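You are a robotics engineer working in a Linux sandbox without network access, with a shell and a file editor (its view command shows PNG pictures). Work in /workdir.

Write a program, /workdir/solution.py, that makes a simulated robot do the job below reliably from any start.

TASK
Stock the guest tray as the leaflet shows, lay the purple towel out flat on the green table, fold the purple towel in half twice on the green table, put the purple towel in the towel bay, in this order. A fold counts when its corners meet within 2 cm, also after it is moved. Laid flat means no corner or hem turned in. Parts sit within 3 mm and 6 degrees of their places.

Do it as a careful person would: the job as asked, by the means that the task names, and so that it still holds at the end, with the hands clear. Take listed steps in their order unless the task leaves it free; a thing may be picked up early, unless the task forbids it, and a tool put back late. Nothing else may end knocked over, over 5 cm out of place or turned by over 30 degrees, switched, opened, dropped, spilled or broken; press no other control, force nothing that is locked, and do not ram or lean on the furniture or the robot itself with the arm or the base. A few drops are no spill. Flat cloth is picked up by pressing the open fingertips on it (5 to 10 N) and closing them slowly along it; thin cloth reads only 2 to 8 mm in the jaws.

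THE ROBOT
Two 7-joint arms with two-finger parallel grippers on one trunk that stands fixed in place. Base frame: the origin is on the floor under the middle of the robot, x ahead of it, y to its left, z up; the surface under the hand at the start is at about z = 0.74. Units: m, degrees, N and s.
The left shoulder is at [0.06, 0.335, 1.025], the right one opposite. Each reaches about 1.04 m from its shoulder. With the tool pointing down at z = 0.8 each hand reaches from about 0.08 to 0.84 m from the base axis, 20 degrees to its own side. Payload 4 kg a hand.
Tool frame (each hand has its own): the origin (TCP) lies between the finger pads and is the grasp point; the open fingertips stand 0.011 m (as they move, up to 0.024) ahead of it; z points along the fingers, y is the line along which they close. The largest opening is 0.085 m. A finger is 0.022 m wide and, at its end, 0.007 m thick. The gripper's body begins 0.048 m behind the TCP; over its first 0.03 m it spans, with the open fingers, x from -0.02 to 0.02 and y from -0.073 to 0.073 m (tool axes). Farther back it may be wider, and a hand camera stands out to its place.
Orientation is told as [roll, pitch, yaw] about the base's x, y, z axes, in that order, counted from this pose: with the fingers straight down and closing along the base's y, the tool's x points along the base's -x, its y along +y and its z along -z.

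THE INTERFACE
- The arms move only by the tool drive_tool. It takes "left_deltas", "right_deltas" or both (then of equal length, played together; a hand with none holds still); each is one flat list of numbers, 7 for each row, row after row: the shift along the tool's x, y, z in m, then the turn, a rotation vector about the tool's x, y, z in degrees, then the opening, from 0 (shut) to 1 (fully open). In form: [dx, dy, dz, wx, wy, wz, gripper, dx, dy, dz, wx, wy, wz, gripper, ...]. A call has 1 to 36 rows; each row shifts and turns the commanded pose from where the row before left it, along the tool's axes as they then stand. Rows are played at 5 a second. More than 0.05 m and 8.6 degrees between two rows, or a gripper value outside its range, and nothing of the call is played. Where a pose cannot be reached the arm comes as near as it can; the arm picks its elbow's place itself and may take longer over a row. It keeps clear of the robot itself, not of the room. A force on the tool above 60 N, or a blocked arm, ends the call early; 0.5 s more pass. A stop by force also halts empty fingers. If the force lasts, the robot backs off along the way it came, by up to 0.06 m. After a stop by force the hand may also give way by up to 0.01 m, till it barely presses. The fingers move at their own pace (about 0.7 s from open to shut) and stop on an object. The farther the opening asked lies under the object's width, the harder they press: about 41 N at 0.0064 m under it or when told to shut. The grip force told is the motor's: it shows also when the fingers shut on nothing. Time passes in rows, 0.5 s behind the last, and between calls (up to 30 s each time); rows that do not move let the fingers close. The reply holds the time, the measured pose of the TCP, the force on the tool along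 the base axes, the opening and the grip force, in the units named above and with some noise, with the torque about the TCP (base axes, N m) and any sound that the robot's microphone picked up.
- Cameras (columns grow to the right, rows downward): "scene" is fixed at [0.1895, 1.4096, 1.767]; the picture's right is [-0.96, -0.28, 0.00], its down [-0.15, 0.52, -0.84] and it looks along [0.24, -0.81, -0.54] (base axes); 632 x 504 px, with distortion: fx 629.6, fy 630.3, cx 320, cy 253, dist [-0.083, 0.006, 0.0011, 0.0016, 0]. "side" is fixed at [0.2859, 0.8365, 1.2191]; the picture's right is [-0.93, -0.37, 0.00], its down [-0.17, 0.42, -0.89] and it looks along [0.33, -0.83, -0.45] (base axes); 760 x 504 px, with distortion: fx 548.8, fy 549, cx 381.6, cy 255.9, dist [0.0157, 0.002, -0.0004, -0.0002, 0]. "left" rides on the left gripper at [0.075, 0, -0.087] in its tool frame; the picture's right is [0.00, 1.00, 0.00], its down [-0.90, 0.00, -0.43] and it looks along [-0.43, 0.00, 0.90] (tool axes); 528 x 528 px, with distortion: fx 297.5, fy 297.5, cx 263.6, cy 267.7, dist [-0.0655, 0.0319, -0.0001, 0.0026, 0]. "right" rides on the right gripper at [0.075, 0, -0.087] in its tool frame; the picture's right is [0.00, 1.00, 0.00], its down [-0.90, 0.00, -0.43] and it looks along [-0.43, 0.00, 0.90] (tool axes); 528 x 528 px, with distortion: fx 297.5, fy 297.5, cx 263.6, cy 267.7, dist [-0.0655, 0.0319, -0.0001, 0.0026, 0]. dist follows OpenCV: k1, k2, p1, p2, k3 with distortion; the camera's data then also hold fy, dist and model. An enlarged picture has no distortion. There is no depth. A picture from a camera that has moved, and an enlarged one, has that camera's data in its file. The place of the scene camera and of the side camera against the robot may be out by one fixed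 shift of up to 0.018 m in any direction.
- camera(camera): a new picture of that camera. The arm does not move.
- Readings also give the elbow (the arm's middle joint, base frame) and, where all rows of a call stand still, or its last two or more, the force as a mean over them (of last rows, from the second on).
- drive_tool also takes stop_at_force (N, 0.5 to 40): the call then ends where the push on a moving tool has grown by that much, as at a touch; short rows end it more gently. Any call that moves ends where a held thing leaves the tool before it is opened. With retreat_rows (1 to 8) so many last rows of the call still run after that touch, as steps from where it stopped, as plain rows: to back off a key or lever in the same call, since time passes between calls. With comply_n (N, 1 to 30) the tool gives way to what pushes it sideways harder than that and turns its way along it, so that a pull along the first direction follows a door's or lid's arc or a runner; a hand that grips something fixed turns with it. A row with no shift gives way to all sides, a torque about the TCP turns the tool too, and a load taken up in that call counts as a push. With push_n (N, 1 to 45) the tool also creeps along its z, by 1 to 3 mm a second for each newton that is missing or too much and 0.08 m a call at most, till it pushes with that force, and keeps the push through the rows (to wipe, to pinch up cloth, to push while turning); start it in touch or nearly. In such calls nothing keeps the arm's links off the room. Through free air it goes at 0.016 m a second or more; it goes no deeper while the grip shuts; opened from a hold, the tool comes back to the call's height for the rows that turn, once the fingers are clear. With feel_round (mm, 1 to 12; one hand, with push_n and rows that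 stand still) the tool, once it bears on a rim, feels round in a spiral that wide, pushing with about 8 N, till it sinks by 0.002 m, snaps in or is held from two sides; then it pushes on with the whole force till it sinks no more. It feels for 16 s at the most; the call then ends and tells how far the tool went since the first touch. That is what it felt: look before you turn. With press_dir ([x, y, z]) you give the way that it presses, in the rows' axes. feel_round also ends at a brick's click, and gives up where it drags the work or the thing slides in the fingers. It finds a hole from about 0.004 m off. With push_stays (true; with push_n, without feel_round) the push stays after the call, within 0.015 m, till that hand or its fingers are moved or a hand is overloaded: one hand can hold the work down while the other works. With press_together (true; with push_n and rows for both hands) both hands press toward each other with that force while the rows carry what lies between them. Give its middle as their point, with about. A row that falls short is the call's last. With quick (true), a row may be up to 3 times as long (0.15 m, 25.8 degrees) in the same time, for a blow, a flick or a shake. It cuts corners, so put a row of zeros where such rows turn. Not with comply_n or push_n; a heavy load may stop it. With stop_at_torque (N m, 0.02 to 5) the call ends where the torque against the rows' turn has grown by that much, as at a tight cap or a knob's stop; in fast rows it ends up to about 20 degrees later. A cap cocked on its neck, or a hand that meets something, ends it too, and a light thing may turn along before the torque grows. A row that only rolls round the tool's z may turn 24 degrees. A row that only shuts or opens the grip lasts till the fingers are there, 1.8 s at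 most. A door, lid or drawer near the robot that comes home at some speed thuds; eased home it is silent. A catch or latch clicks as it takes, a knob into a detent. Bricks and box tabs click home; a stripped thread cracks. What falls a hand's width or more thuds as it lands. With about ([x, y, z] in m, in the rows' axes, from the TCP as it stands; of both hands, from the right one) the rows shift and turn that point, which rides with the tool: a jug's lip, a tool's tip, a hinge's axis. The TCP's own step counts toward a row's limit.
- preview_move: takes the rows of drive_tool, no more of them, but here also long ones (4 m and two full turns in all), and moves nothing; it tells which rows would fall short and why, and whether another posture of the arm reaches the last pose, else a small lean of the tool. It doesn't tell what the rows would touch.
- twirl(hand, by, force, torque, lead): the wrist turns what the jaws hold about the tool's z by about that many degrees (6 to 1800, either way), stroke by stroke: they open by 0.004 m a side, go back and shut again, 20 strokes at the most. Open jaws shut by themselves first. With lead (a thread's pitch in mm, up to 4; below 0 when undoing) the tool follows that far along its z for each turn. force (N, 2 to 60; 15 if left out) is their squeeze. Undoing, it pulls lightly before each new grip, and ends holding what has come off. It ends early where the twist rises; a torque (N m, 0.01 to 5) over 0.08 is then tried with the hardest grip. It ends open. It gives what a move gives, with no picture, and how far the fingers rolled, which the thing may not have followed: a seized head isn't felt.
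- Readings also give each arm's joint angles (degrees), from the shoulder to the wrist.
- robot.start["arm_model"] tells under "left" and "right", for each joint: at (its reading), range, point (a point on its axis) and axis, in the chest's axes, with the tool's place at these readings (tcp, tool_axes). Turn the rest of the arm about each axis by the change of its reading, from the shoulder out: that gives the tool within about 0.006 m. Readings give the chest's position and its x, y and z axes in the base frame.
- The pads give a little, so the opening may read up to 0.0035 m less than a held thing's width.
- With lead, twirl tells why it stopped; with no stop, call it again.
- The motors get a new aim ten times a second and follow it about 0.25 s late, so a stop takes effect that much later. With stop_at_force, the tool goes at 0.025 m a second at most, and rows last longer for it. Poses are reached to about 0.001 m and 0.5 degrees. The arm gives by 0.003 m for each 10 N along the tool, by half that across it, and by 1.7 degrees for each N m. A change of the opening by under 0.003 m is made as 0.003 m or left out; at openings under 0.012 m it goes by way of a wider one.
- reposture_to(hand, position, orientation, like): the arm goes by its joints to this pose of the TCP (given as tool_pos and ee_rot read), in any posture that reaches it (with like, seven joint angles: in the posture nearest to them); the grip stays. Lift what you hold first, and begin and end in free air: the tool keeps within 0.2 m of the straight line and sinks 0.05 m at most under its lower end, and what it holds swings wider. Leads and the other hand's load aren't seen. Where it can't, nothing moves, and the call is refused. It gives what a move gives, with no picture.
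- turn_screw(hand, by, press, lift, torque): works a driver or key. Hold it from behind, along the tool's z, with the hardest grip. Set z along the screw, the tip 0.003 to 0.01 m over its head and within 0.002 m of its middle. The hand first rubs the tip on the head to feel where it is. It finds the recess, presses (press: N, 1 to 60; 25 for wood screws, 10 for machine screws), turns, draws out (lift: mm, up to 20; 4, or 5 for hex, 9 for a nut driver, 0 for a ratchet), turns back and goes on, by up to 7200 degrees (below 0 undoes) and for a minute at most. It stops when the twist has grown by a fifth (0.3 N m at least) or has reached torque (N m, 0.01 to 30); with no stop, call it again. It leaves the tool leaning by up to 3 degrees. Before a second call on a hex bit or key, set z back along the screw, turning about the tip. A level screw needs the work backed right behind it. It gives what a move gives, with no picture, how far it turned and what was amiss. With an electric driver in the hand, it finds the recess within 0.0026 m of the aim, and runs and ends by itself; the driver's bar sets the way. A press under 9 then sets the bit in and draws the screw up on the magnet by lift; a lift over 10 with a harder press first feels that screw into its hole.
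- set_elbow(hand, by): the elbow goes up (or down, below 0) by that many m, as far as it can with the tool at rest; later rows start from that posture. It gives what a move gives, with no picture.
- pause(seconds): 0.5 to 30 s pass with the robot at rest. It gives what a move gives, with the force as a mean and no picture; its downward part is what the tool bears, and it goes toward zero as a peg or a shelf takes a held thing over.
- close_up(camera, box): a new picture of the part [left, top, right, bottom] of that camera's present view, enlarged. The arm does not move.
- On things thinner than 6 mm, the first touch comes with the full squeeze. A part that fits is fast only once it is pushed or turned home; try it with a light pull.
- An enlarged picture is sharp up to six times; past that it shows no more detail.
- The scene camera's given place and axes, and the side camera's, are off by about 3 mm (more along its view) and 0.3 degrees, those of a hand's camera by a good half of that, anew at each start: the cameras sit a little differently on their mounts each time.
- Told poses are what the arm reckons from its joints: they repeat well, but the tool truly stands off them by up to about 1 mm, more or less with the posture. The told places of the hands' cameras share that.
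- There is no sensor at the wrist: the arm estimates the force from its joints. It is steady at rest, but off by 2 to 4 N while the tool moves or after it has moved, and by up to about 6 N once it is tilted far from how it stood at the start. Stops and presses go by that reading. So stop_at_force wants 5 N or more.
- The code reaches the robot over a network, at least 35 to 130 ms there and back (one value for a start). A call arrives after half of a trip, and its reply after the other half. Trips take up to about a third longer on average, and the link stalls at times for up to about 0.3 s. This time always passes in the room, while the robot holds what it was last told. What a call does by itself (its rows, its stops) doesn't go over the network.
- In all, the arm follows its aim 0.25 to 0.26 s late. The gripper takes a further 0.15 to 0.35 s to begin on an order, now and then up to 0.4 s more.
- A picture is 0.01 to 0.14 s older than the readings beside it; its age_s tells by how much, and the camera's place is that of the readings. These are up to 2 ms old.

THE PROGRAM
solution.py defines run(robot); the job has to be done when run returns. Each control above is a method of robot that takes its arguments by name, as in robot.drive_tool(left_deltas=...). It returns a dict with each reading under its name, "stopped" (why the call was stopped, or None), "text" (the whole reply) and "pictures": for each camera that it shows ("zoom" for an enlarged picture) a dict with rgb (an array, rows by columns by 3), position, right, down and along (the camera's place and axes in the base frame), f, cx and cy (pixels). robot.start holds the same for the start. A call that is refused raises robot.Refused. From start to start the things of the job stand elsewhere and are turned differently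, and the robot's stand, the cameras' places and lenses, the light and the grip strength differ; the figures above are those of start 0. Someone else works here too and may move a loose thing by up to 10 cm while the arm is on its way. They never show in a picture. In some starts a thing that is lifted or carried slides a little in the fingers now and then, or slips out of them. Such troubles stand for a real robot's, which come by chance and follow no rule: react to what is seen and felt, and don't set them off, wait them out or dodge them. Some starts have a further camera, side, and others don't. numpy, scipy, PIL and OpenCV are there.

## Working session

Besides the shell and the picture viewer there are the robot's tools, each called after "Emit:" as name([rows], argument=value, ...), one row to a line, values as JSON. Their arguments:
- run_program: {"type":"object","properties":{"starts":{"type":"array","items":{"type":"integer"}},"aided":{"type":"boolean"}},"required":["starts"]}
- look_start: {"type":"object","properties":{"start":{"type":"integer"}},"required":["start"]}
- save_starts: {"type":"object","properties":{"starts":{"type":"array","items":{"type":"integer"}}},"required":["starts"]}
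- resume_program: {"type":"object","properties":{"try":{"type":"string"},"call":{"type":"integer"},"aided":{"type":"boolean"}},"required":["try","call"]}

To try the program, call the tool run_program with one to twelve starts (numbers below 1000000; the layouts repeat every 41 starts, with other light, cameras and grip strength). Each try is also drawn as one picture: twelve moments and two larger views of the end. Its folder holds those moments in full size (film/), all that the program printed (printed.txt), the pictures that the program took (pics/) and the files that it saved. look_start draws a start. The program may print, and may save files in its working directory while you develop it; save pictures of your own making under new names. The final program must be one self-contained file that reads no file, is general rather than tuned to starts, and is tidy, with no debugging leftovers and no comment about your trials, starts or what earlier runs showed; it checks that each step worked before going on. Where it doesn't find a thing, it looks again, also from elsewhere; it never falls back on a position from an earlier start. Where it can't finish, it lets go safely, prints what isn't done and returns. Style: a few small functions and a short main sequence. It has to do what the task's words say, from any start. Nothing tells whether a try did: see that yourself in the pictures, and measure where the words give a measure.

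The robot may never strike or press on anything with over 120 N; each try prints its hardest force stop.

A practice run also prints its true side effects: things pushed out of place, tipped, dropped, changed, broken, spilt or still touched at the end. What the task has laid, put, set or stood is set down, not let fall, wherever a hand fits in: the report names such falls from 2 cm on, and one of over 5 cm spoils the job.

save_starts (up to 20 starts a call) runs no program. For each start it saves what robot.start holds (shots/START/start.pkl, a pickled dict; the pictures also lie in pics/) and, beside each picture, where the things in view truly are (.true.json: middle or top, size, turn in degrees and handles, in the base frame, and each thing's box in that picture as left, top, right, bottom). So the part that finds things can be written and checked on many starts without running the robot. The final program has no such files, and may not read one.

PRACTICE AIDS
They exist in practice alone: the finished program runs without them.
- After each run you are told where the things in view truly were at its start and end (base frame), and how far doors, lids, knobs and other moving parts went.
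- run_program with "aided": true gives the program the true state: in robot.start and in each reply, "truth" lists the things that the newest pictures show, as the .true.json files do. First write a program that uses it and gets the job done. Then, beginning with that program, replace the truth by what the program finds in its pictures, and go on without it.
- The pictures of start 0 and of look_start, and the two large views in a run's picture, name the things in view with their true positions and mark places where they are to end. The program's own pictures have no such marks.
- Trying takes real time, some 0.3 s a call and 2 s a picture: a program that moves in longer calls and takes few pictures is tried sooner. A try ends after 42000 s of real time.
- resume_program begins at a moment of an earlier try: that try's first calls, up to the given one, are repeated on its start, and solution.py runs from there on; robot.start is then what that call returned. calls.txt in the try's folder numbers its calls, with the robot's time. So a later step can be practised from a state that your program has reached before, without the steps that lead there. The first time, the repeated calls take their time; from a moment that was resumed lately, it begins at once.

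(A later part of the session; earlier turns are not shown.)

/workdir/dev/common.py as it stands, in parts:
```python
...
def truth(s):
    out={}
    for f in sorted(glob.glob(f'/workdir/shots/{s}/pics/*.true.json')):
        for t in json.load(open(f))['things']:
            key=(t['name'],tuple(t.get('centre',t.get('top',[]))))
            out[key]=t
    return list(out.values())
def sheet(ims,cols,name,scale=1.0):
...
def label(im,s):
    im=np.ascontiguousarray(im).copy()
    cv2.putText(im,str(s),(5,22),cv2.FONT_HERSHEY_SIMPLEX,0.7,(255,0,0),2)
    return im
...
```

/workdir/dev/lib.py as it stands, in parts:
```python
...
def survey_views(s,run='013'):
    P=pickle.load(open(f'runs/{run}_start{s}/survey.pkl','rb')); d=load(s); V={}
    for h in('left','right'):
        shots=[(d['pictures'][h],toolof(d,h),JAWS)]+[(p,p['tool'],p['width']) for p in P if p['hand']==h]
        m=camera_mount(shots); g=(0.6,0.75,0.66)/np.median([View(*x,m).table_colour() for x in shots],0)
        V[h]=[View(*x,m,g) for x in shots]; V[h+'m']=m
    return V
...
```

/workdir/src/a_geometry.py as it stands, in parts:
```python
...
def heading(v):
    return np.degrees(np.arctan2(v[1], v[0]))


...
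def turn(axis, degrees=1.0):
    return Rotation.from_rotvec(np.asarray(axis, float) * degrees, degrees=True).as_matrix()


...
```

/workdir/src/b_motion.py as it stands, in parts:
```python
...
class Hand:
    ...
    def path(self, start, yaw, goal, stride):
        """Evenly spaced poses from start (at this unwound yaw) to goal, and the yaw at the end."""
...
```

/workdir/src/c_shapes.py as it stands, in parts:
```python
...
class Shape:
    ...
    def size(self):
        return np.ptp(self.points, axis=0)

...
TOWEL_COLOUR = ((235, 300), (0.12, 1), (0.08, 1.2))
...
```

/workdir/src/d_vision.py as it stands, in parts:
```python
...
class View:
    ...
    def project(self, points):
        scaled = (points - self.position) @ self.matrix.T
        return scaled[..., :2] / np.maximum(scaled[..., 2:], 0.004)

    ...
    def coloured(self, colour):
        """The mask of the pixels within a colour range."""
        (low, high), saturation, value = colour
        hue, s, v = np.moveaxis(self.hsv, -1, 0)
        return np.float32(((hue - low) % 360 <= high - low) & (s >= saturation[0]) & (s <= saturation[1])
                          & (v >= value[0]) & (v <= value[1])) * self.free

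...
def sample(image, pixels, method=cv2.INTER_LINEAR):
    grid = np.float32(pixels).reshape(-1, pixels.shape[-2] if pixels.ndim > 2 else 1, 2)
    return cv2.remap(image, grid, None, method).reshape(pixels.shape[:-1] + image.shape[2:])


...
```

```bash
cd /workdir && cat > dev/t15.py <<'E'
exec(open('/workdir/dev/lib.py').read())
ims=[]
for s in range(41):
    T=truth(s); im=np.full((300,420,3),255,np.uint8)
    P=lambda p:(int(210-p[1]*250),int(300-(p[0]-0.05)*250))
    def rect(c,size,yaw,col):
        R=turn(Z,yaw); pts=[np.array(c)+R@np.array([a*size[0]/2,b*size[1]/2,0]) for a,b in((1,1),(-1,1),(-1,-1),(1,-1))]
        cv2.polylines(im,[np.int32([P(p) for p in pts])],True,col,1)
    for t in T:
        n=t['name']
        if n=='purple towel':
            c=np.array(t['own_corners']); cv2.polylines(im,[np.int32([P(p) for p in c])],True,(160,0,200),2); cv2.circle(im,P(c[0]),4,(255,0,0),-1); cv2.circle(im,P(c[1]),4,(0,0,255),-1)
            print(s,t['lies_open'],t['top_z'],'sides',np.round(np.linalg.norm((c-np.roll(c,-1,0))[:,:2],axis=1),3),'z',c[:,2],'near hem yaw %.0f far %.0f'%(heading(c[1]-c[2])-90,heading(c[0]-c[3])-90))
        elif n in('green table','towel bay'): rect(t['top'],t['size'],t['yaw'],(0,150,0))
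        elif n in('guest tray','grey parts board','leaflet'): rect(t['centre'],t['size'],t['yaw'],(0,0,0))
    for sd in(1,-1): cv2.circle(im,P((0.06,0.335*sd)),3,(0,0,0),-1)
    ims.append(label(im,s))
sheet(ims[:20],4,'view/a.png'); sheet(ims[20:],4,'view/b.png',0.95)
E
python3 dev/t15.py
```

```text
0 0.62 0.783 sides [0.251 0.292 0.204 0.3  ] z [0.743 0.744 0.743 0.758] near hem yaw 1 far -8
1 0.63 0.783 sides [0.252 0.291 0.205 0.299] z [0.743 0.744 0.743 0.758] near hem yaw -3 far -12
2 0.63 0.783 sides [0.251 0.291 0.205 0.299] z [0.743 0.744 0.743 0.758] near hem yaw -11 far -20
3 0.62 0.783 sides [0.251 0.292 0.205 0.299] z [0.743 0.744 0.743 0.758] near hem yaw -5 far -14
4 0.63 0.783 sides [0.252 0.293 0.205 0.299] z [0.743 0.744 0.743 0.758] near hem yaw -6 far -16
5 0.63 0.783 sides [0.252 0.292 0.204 0.299] z [0.743 0.744 0.743 0.758] near hem yaw -1 far -10
6 0.63 0.783 sides [0.254 0.288 0.205 0.298] z [0.743 0.746 0.743 0.758] near hem yaw -14 far -24
7 0.61 0.783 sides [0.251 0.293 0.205 0.299] z [0.743 0.744 0.743 0.758] near hem yaw 13 far 4
8 0.63 0.783 sides [0.251 0.292 0.205 0.298] z [0.743 0.744 0.743 0.758] near hem yaw -1 far -10
9 0.63 0.783 sides [0.251 0.292 0.204 0.298] z [0.743 0.744 0.743 0.758] near hem yaw -16 far -25
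10 0.63 0.783 sides [0.251 0.291 0.205 0.299] z [0.743 0.744 0.743 0.758] near hem yaw -2 far -11
11 0.63 0.783 sides [0.252 0.293 0.204 0.299] z [0.743 0.744 0.743 0.758] near hem yaw -9 far -19
12 0.62 0.783 sides [0.251 0.291 0.204 0.298] z [0.743 0.744 0.743 0.758] near hem yaw -3 far -12
13 0.62 0.783 sides [0.251 0.292 0.204 0.299] z [0.743 0.744 0.743 0.758] near hem yaw 7 far -3
14 0.63 0.783 sides [0.251 0.292 0.204 0.299] z [0.743 0.744 0.743 0.758] near hem yaw -2 far -11
15 0.62 0.783 sides [0.251 0.292 0.204 0.299] z [0.743 0.744 0.743 0.758] near hem yaw 1 far -8
16 0.63 0.783 sides [0.25  0.292 0.204 0.299] z [0.743 0.744 0.743 0.758] near hem yaw -4 far -14
17 0.63 0.783 sides [0.252 0.292 0.205 0.298] z [0.743 0.744 0.743 0.758] near hem yaw 8 far -2
18 0.63 0.783 sides [0.251 0.292 0.205 0.298] z [0.743 0.744 0.743 0.758] near hem yaw -21 far -30
19 0.63 0.783 sides [0.25  0.292 0.204 0.299] z [0.743 0.744 0.743 0.758] near hem yaw -6 far -15
20 0.63 0.783 sides [0.251 0.292 0.204 0.299] z [0.743 0.744 0.743 0.758] near hem yaw -11 far -20
21 0.63 0.783 sides [0.251 0.291 0.204 0.299] z [0.743 0.744 0.743 0.758] near hem yaw 0 far -9
22 0.63 0.783 sides [0.252 0.291 0.205 0.299] z [0.743 0.744 0.743 0.758] near hem yaw -3 far -12
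23 0.63 0.783 sides [0.251 0.291 0.204 0.298] z [0.743 0.744 0.743 0.758] near hem yaw -7 far -17
24 0.63 0.783 sides [0.251 0.292 0.204 0.299] z [0.743 0.744 0.743 0.758] near hem yaw -19 far -28
25 0.62 0.783 sides [0.252 0.292 0.204 0.3  ] z [0.743 0.744 0.743 0.758] near hem yaw -2 far -11
26 0.63 0.783 sides [0.251 0.291 0.204 0.299] z [0.743 0.744 0.743 0.758] near hem yaw 9 far -1
27 0.63 0.783 sides [0.252 0.291 0.205 0.299] z [0.743 0.744 0.743 0.758] near hem yaw -3 far -12
28 0.63 0.783 sides [0.251 0.292 0.205 0.299] z [0.743 0.744 0.743 0.758] near hem yaw -9 far -18
29 0.63 0.783 sides [0.251 0.292 0.204 0.298] z [0.743 0.744 0.743 0.758] near hem yaw -7 far -17
30 0.62 0.783 sides [0.251 0.292 0.204 0.299] z [0.743 0.744 0.743 0.758] near hem yaw -1 far -10
31 0.62 0.783 sides [0.252 0.292 0.204 0.3  ] z [0.743 0.744 0.743 0.758] near hem yaw -1 far -10
32 0.62 0.783 sides [0.252 0.292 0.205 0.299] z [0.743 0.744 0.743 0.758] near hem yaw -6 far -15
33 0.62 0.783 sides [0.251 0.292 0.205 0.299] z [0.743 0.744 0.743 0.758] near hem yaw 8 far -1
34 0.62 0.783 sides [0.251 0.293 0.204 0.299] z [0.743 0.744 0.743 0.758] near hem yaw 4 far -6
35 0.63 0.783 sides [0.251 0.292 0.204 0.299] z [0.743 0.744 0.743 0.758] near hem yaw 15 far 5
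36 0.63 0.783 sides [0.252 0.292 0.205 0.299] z [0.743 0.744 0.743 0.758] near hem yaw 8 far -2
37 0.63 0.783 sides [0.251 0.292 0.204 0.299] z [0.743 0.744 0.743 0.758] near hem yaw -11 far -20
38 0.62 0.783 sides [0.251 0.292 0.205 0.299] z [0.743 0.744 0.743 0.758] near hem yaw 11 far 2
39 0.62 0.783 sides [0.251 0.292 0.204 0.299] z [0.743 0.744 0.743 0.758] near hem yaw 5 far -4
40 0.62 0.783 sides [0.256 0.288 0.204 0.3  ] z [0.743 0.75  0.743 0.758] near hem yaw -3 far -14
```

View /workdir/view/a.png

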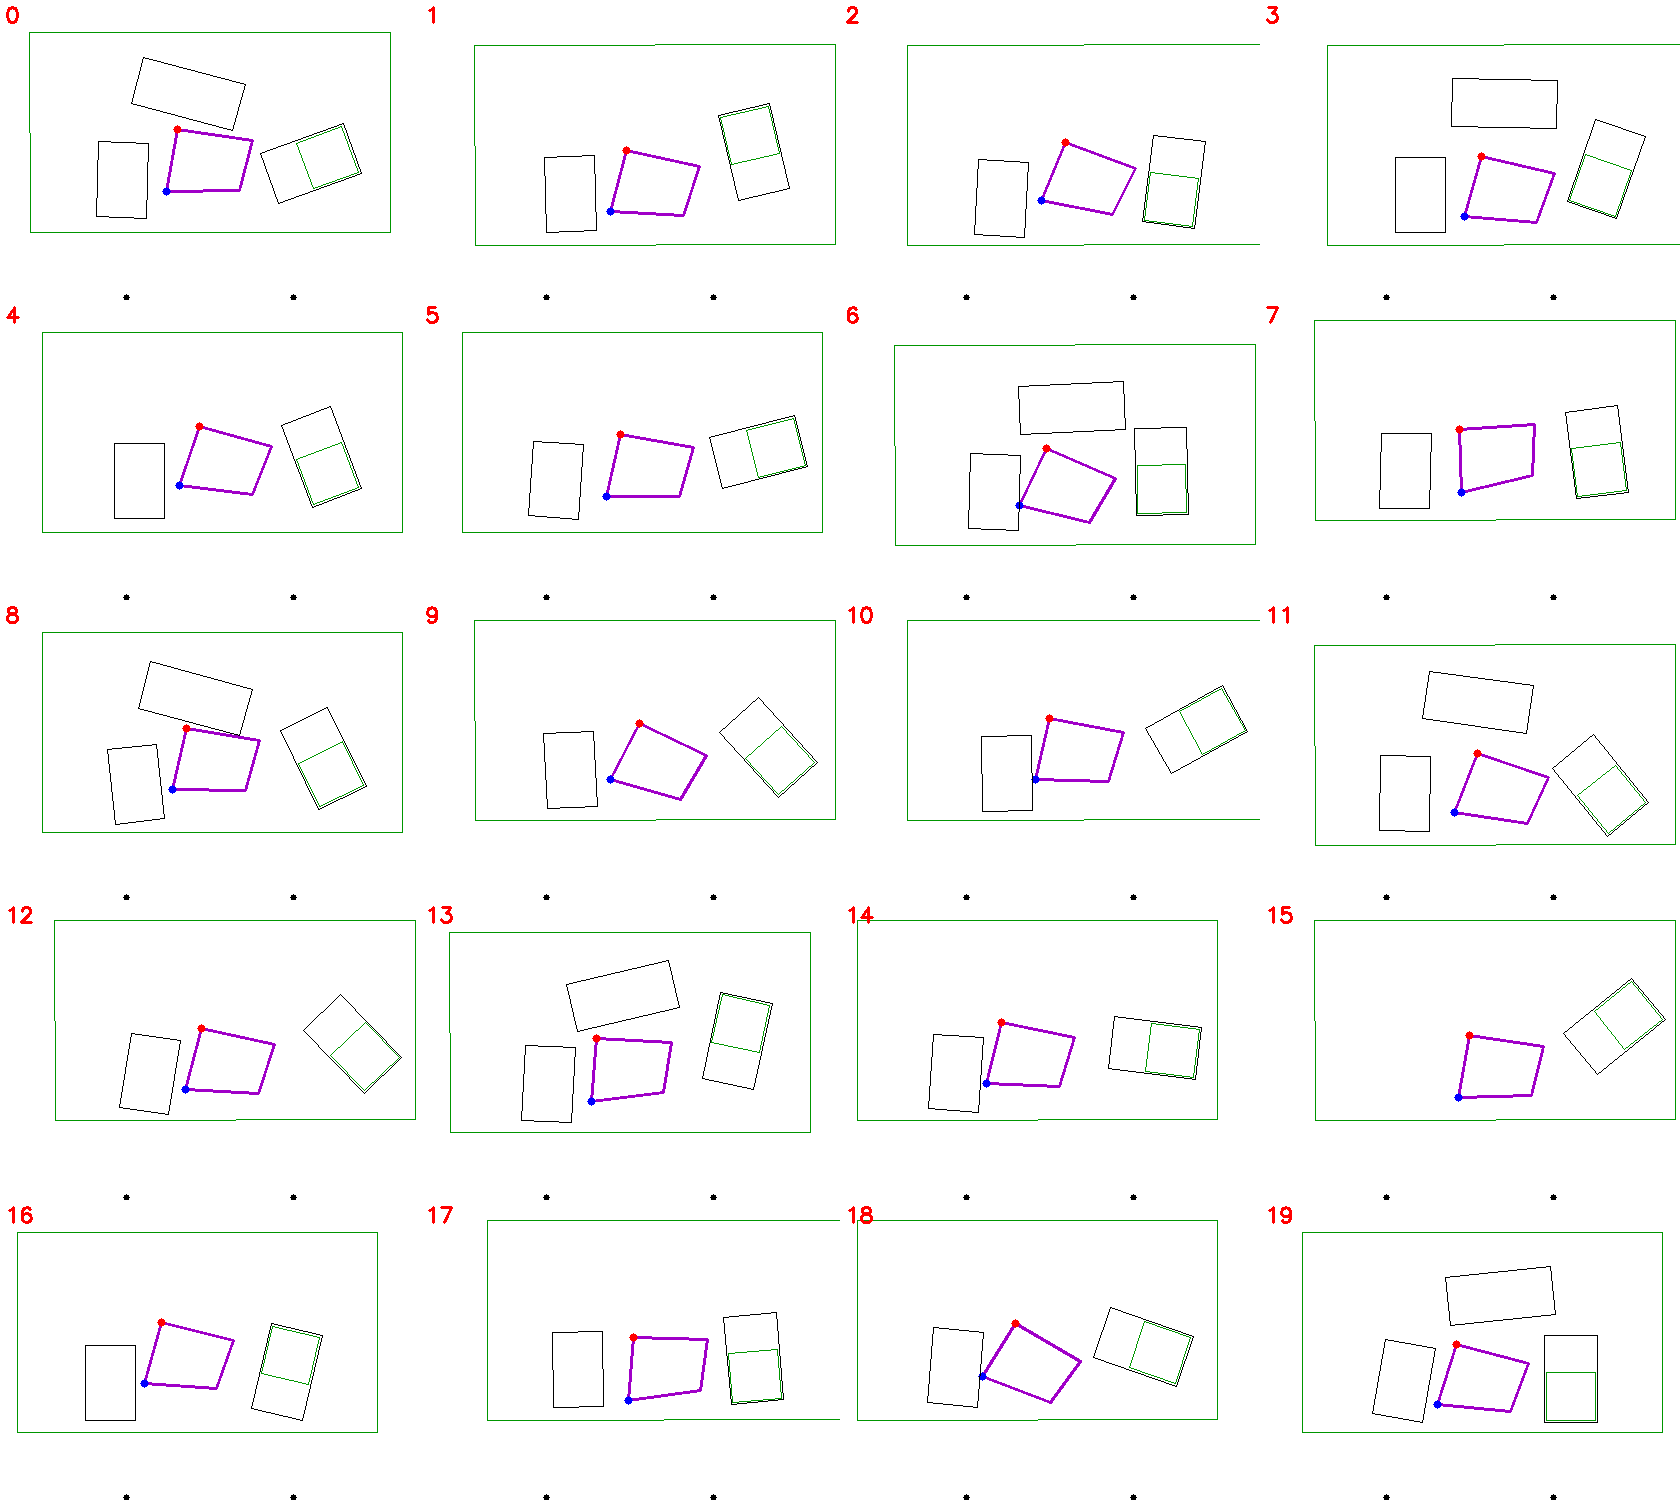

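View /workdir/view/b.png

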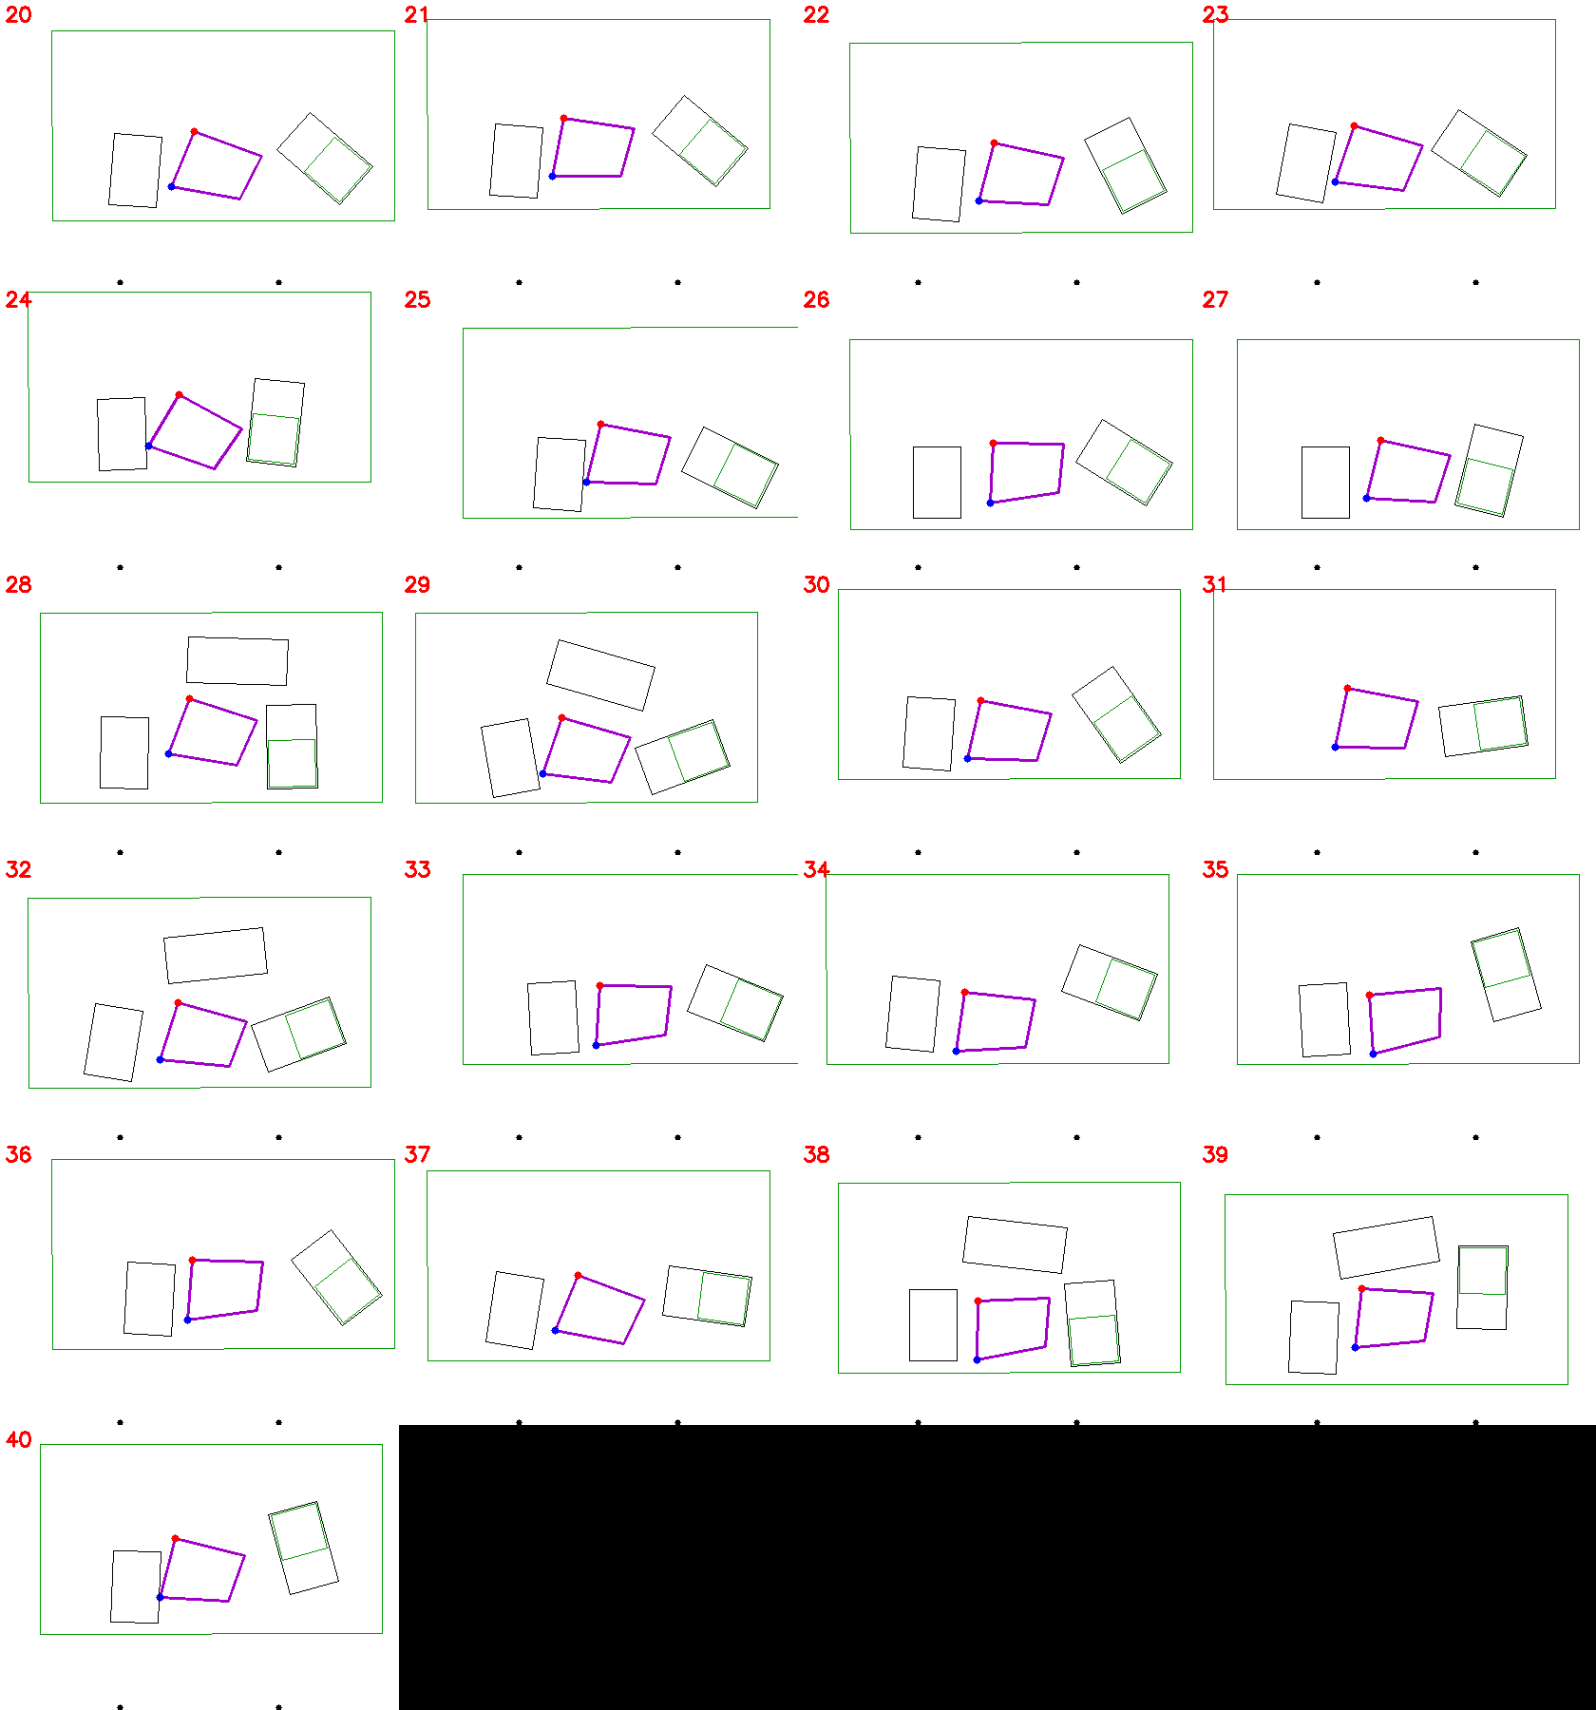

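```bash
cd /workdir && ls runs | head -12; for r in 002 003 004 005 006; do echo "## $r"; grep -h "towel\|pinched" runs/${r}_*/printed.txt | sed "s/'box'.*//; s/'centre': \[[^]]*\], //" | cut -c1-230; done
```

```text
004_start0
005_start0
006_start0
007_start0
008_start0
009_start0
010_start0
011_start0
012_start0
013_start1
013_start11
013_start13
## 002
## 003
## 004
[{'name': 'guest tray', 'size': [0.21, 0.35, 0.026], 'yaw': 20.0, 'tilt': 0, 'foot_top_z': [0.74, 0.766]}, {'name': 'green rinsing cup', 'centre': [0.565, 0.404, 0.784], 'size': [0.056, 0.056, 0.075], 'yaw': -92.0, 'tilt': 0, 'foo
## 005
## 006
 towel {'top_z': 0.783, 'own_corners': [[0.731, 0.129, 0.743], [0.484, 0.175, 0.744], [0.489, -0.117, 0.743], [0.687, -0.168, 0.758]], 'lies_open': 0.62}
pinched t 20.4 real 80.2 l:[0.5002, 0.1425, 0.768] F[2.1, 0.8, 6.2] w0.0056 r:[0.5038, -0.0848, 0.7668] F[0.1, -1.4, 7.0] w0.004
 towel {'top_z': 0.783, 'own_corners': [[0.731, 0.129, 0.743], [0.479, 0.156, 0.743], [0.489, -0.098, 0.741], [0.687, -0.167, 0.758]], 'lies_open': 0.62}
 towel {'top_z': 0.782, 'own_corners': [[0.731, 0.129, 0.743], [0.48, 0.15, 0.745], [0.49, -0.09, 0.744], [0.687, -0.167, 0.758]], 'lies_open': 0.63}
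 towel {'top_z': 0.767, 'own_corners': [[0.697, 0.178, 0.743], [0.381, 0.156, 0.743], [0.391, -0.098, 0.743], [0.706, -0.134, 0.743]], 'lies_open': 0.92}
 towel {'top_z': 0.753, 'own_corners': [[0.696, 0.179, 0.743], [0.383, 0.177, 0.743], [0.39, -0.116, 0.743], [0.705, -0.134, 0.743]], 'lies_open': 0.95}grep: runs/002_*/printed.txt: No such file or directory
grep: runs/003_*/printed.txt: No such file or directory
```

```bash
cd /workdir && for r in 007 008 009 010; do echo "## $r"; grep -h "towel\|pinched" runs/${r}_*/printed.txt | sed "s/'box'.*//; s/'centre': \[[^]]*\], //" | cut -c1-230; done; ls runs/006_start0/pics runs/009_start0/pics runs/010_start0/pics
```

```text
## 007
 towel {'top_z': 0.753, 'own_corners': [[0.696, 0.179, 0.743], [0.383, 0.177, 0.743], [0.39, -0.116, 0.743], [0.705, -0.134, 0.743]], 'lies_open': 0.95}
pinched t 40.3 real 58.5 l:[0.6806, 0.1615, 0.7676] F[2.1, 1.6, 5.9] w0.004 r:[0.6894, -0.1141, 0.7666] F[-2.0, 0.8, 6.7] w0.0044
 towel {'top_z': 0.759, 'own_corners': [[0.682, 0.179, 0.744], [0.398, 0.185, 0.743], [0.405, -0.132, 0.743], [0.691, -0.132, 0.744]], 'lies_open': 0.96}
 towel {'top_z': 0.862, 'own_corners': [[0.544, 0.177, 0.846], [0.398, 0.185, 0.743], [0.404, -0.132, 0.743], [0.554, -0.136, 0.847]], 'lies_open': 0.59}
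 towel {'top_z': 0.773, 'own_corners': [[0.412, 0.177, 0.756], [0.402, 0.179, 0.745], [0.409, -0.133, 0.743], [0.419, -0.136, 0.758]], 'lies_open': 0.47}
 towel {'top_z': 0.763, 'own_corners': [[0.37, 0.178, 0.745], [0.401, 0.183, 0.743], [0.407, -0.134, 0.743], [0.377, -0.139, 0.745]], 'lies_open': 0.56}
## 008
 towel {'top_z': 0.759, 'own_corners': [[0.682, 0.179, 0.744], [0.398, 0.185, 0.743], [0.405, -0.132, 0.743], [0.691, -0.132, 0.744]], 'lies_open': 0.96}
 towel {'top_z': 0.768, 'own_corners': [[0.439, 0.184, 0.753], [0.403, 0.183, 0.745], [0.396, -0.134, 0.743], [0.448, -0.133, 0.753]], 'lies_open': 0.5}
 towel {'top_z': 0.763, 'own_corners': [[0.399, 0.181, 0.756], [0.402, 0.182, 0.744], [0.395, -0.135, 0.743], [0.391, -0.136, 0.754]], 'lies_open': 0.51}
## 009
 towel {'top_z': 0.763, 'own_corners': [[0.399, 0.181, 0.756], [0.402, 0.182, 0.744], [0.395, -0.135, 0.743], [0.391, -0.136, 0.754]], 'lies_open': 0.51}
pinched t 54.3 real 24.8 l:[0.4765, 0.137, 0.7687] F[-0.2, 2.8, 6.0] w0.0064 r:[0.4506, -0.3497, 0.9498] F[-0.8, -0.6, -0.8] w0.042
 towel {'top_z': 0.779, 'own_corners': [[0.411, 0.174, 0.776], [0.427, 0.178, 0.743], [0.395, -0.134, 0.743], [0.391, -0.135, 0.754]], 'lies_open': 0.48}
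 towel {'top_z': 0.89, 'own_corners': [[0.396, 0.001, 0.889], [0.416, 0.061, 0.845], [0.395, -0.134, 0.743], [0.391, -0.135, 0.754]], 'lies_open': 0.31}
 towel {'top_z': 0.806, 'own_corners': [[0.389, -0.105, 0.806], [0.404, -0.058, 0.766], [0.395, -0.134, 0.743], [0.391, -0.134, 0.753]], 'lies_open': 0.27}
 towel {'top_z': 0.779, 'own_corners': [[0.388, -0.151, 0.746], [0.391, -0.133, 0.761], [0.395, -0.134, 0.743], [0.39, -0.135, 0.748]], 'lies_open': 0.28}
## 010
 towel {'top_z': 0.779, 'own_corners': [[0.388, -0.151, 0.746], [0.391, -0.133, 0.761], [0.395, -0.134, 0.743], [0.39, -0.135, 0.748]], 'lies_open': 0.28}
pinched t 73.7 real 33.1 l:[0.4517, 0.2489, 1.0] F[1.1, 0.3, 0.6] w0.0516 r:[0.465, -0.0916, 0.7757] F[-0.1, -1.9, 4.8] w0.0116
 towel {'top_z': 0.806, 'own_corners': [[0.402, -0.124, 0.774], [0.404, -0.07, 0.806], [0.413, -0.127, 0.748], [0.399, -0.115, 0.774]], 'lies_open': 0.23}
 towel {'top_z': 0.979, 'own_corners': [[0.396, -0.052, 0.958], [0.405, 0.006, 0.978], [0.409, -0.067, 0.934], [0.395, -0.049, 0.952]], 'lies_open': 0.09}
 towel {'top_z': 0.923, 'own_corners': [[0.536, -0.452, 0.908], [0.531, -0.39, 0.919], [0.561, -0.47, 0.881], [0.539, -0.458, 0.896]], 'lies_open': 0.1}
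 towel {'top_z': 0.818, 'own_corners': [[0.572, -0.542, 0.799], [0.566, -0.479, 0.814], [0.596, -0.556, 0.781], [0.579, -0.552, 0.79]], 'lies_open': 0.19}
 towel {'top_z': 0.82, 'own_corners': [[0.584, -0.572, 0.801], [0.569, -0.545, 0.819], [0.585, -0.561, 0.787], [0.574, -0.56, 0.794]], 'lies_open': 0.21}
runs/006_start0/pics:
000_left.json
000_left.png
000_right.json
000_right.png
000_scene.json
000_scene.png
000_side.json
000_side.png
008_left.json
008_left.png
009_right.json
009_right.png
013_zoom.json
013_zoom.png
014_right.json
014_right.png
016_zoom.json
016_zoom.png
018_zoom.json
018_zoom.png
021_zoom.json
021_zoom.png
022_right.json
022_right.png

runs/009_start0/pics:
041_side.json
041_side.png
042_zoom.json
042_zoom.png
045_zoom.json
045_zoom.png
046_left.json
046_left.png
048_zoom.json
048_zoom.png
051_zoom.json
051_zoom.png
052_left.json
052_left.png
054_zoom.json
054_zoom.png
055_left.json
055_left.png

runs/010_start0/pics:
057_left.json
057_left.png
058_side.json
058_side.png
062_zoom.json
062_zoom.png
063_right.json
063_right.png
066_zoom.json
066_zoom.png
067_right.json
067_right.png
069_zoom.json
069_zoom.png
073_zoom.json
073_zoom.png
075_zoom.json
075_zoom.png
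076_right.json
076_right.png
079_zoom.json
079_zoom.png
080_right.json
080_right.png
```

```bash
cd /workdir && python3 - <<'E'
import sys; sys.path.insert(0,'dev')
from common import *
import glob
fs=['runs/006_start0/pics/021_zoom.png','runs/006_start0/pics/022_right.png']+sorted(glob.glob('runs/008_start0/pics/*zoom.png'))[:1]+['runs/009_start0/pics/048_zoom.png','runs/009_start0/pics/052_left.png','runs/009_start0/pics/054_zoom.png','runs/009_start0/pics/055_left.png','runs/010_start0/pics/066_zoom.png','runs/010_start0/pics/069_zoom.png','runs/010_start0/pics/079_zoom.png','runs/010_start0/pics/080_right.png','runs/010_start0/pics/063_right.png']
ims=[]
for f in fs:
    im=cv2.imread(f)[...,::-1]; s=min(420/im.shape[1],400/im.shape[0]); ims.append(label(cv2.resize(im,None,fx=s,fy=s,interpolation=cv2.INTER_AREA),f[5:8]+' '+f.split('/')[-1][:-4]))
sheet(ims,4,'view/a.png')
E
```

```text
(no output)
```

View /workdir/view/a.png

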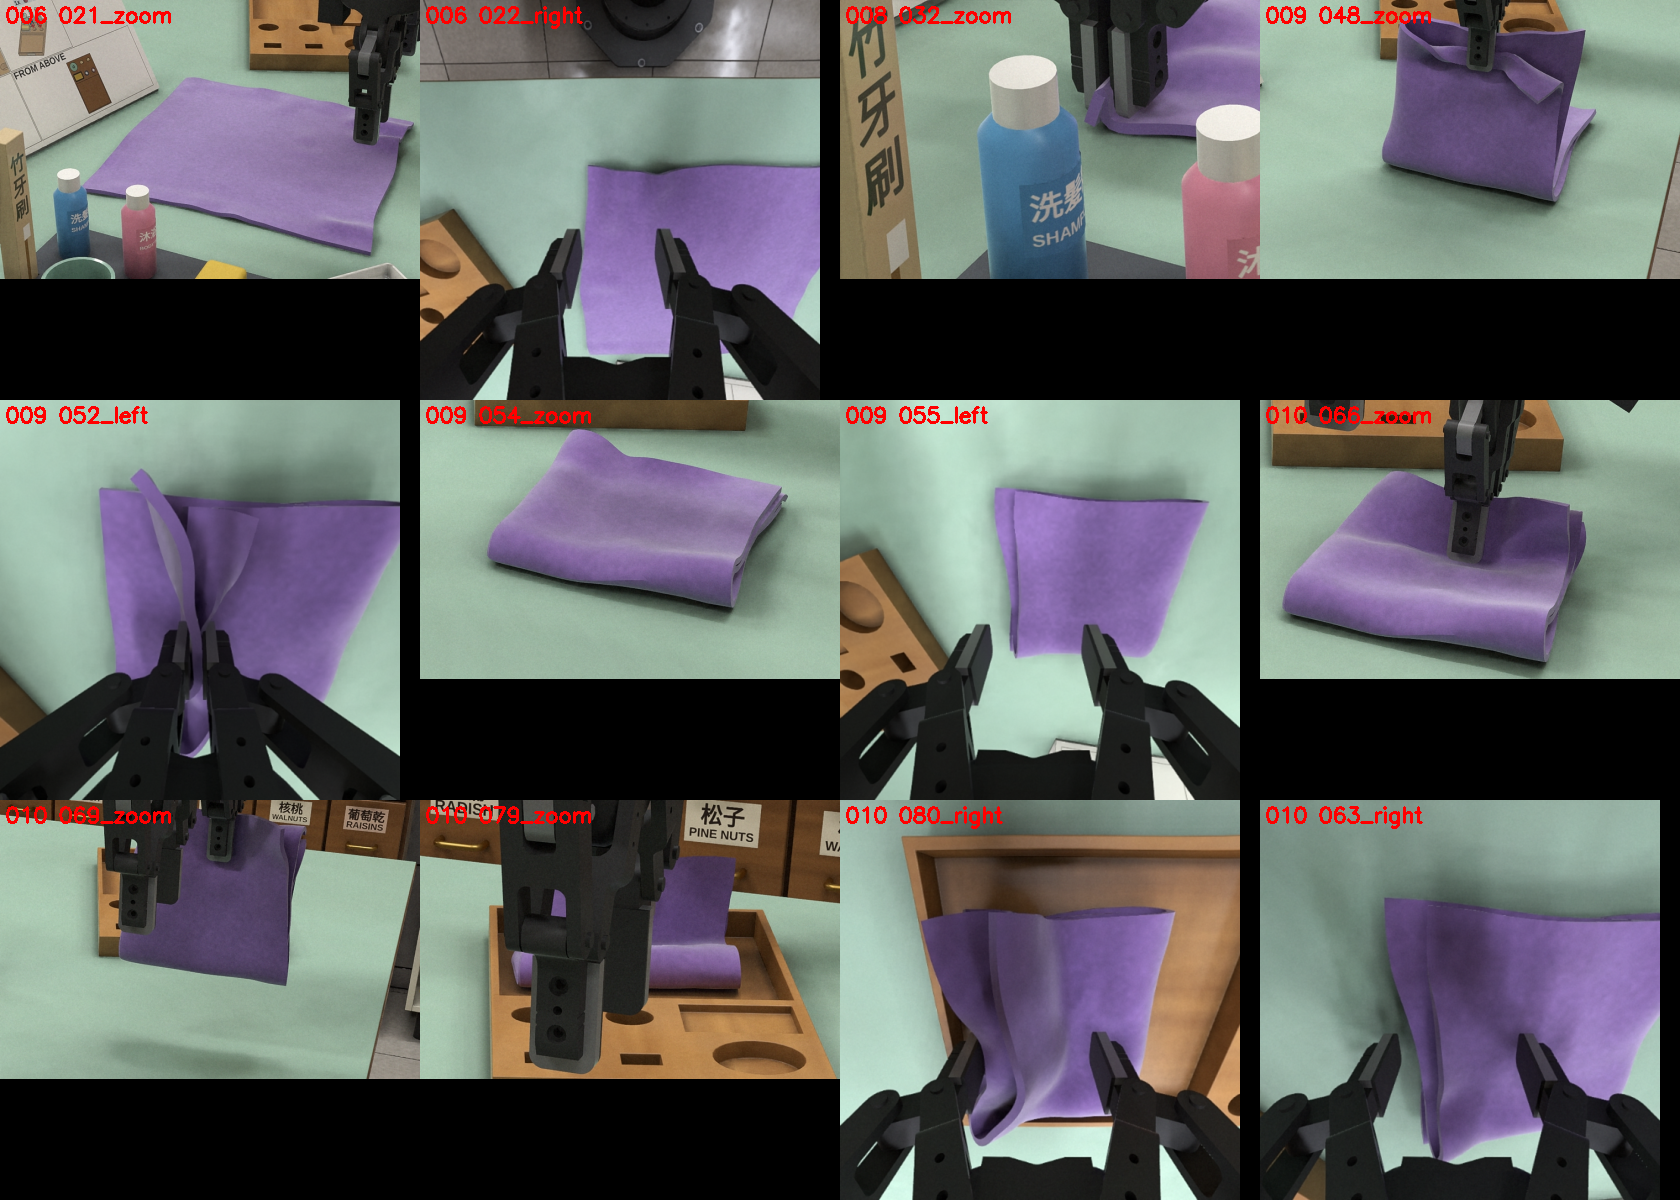

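```bash
cd /workdir && grep -h "TRUTH moved" runs/01[456]*/log.txt runs/01[45]*/printed.txt | cut -c1-120 | head; cat > dev/t16.py <<'E'
exec(open('/workdir/dev/lib.py').read())
ims=[]
for s in (1,24,13):
    V=survey_views(s); t=[t for t in truth(s) if t['name']=='purple towel'][0]; c=np.array(t['centre'])
    g=np.array([[(c[0]-x,c[1]-y,0.746) for y in np.arange(-0.26,0.26,0.001)] for x in np.arange(-0.22,0.22,0.001)])
    for v in (V['left'][1],V['right'][1]):
        im=np.uint8(np.clip(sample(v.rgb,v.project(g)),0,1)*255); m=sample(v.coloured(TOWEL_COLOUR),v.project(g))>0.5
        cs,_=cv2.findContours(np.uint8(m),cv2.RETR_LIST,cv2.CHAIN_APPROX_NONE); cv2.drawContours(im,cs,-1,(255,255,0),1)
        for p in t['own_corners']: cv2.circle(im,(int(260-(p[1]-c[1])*1000),int(220-(p[0]-c[0])*1000)),3,(255,0,0),-1)
        ims.append(im)
sheet(ims[::2]+ims[1::2],3,'view/a.png')
E
python3 dev/t16.py
```

```text
[1 2 8] TRUTH moved toothbrush box [0.649, 0.361, 0.827] -92.0 0
[84 146 559] TRUTH moved toothbrush box [0.589, -0.34, 0.775] -159.0 90
[111 203 729] TRUTH moved toothbrush box [0.433, -0.018, 0.749] -161.0 90
[1 2 9] TRUTH moved toothbrush box [0.578, 0.203, 0.827] -93.0 0
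[97 185 688] TRUTH moved toothbrush box [0.376, -0.06, 0.82] -97.0 0
[129 235 863] TRUTH moved toothbrush box [0.377, 0.035, 0.821] -96.0 3
[1 2 5] TRUTH moved toothbrush box [0.65, 0.302, 0.827] -94.0 0
[91 158 592] TRUTH moved toothbrush box [0.594, -0.3, 0.768] -161.0 100
[1 2 6] TRUTH moved toothbrush box [0.686, 0.272, 0.827] -91.0 0
[94 172 620] TRUTH moved toothbrush box [0.454, -0.115, 0.82] -82.0 2
```

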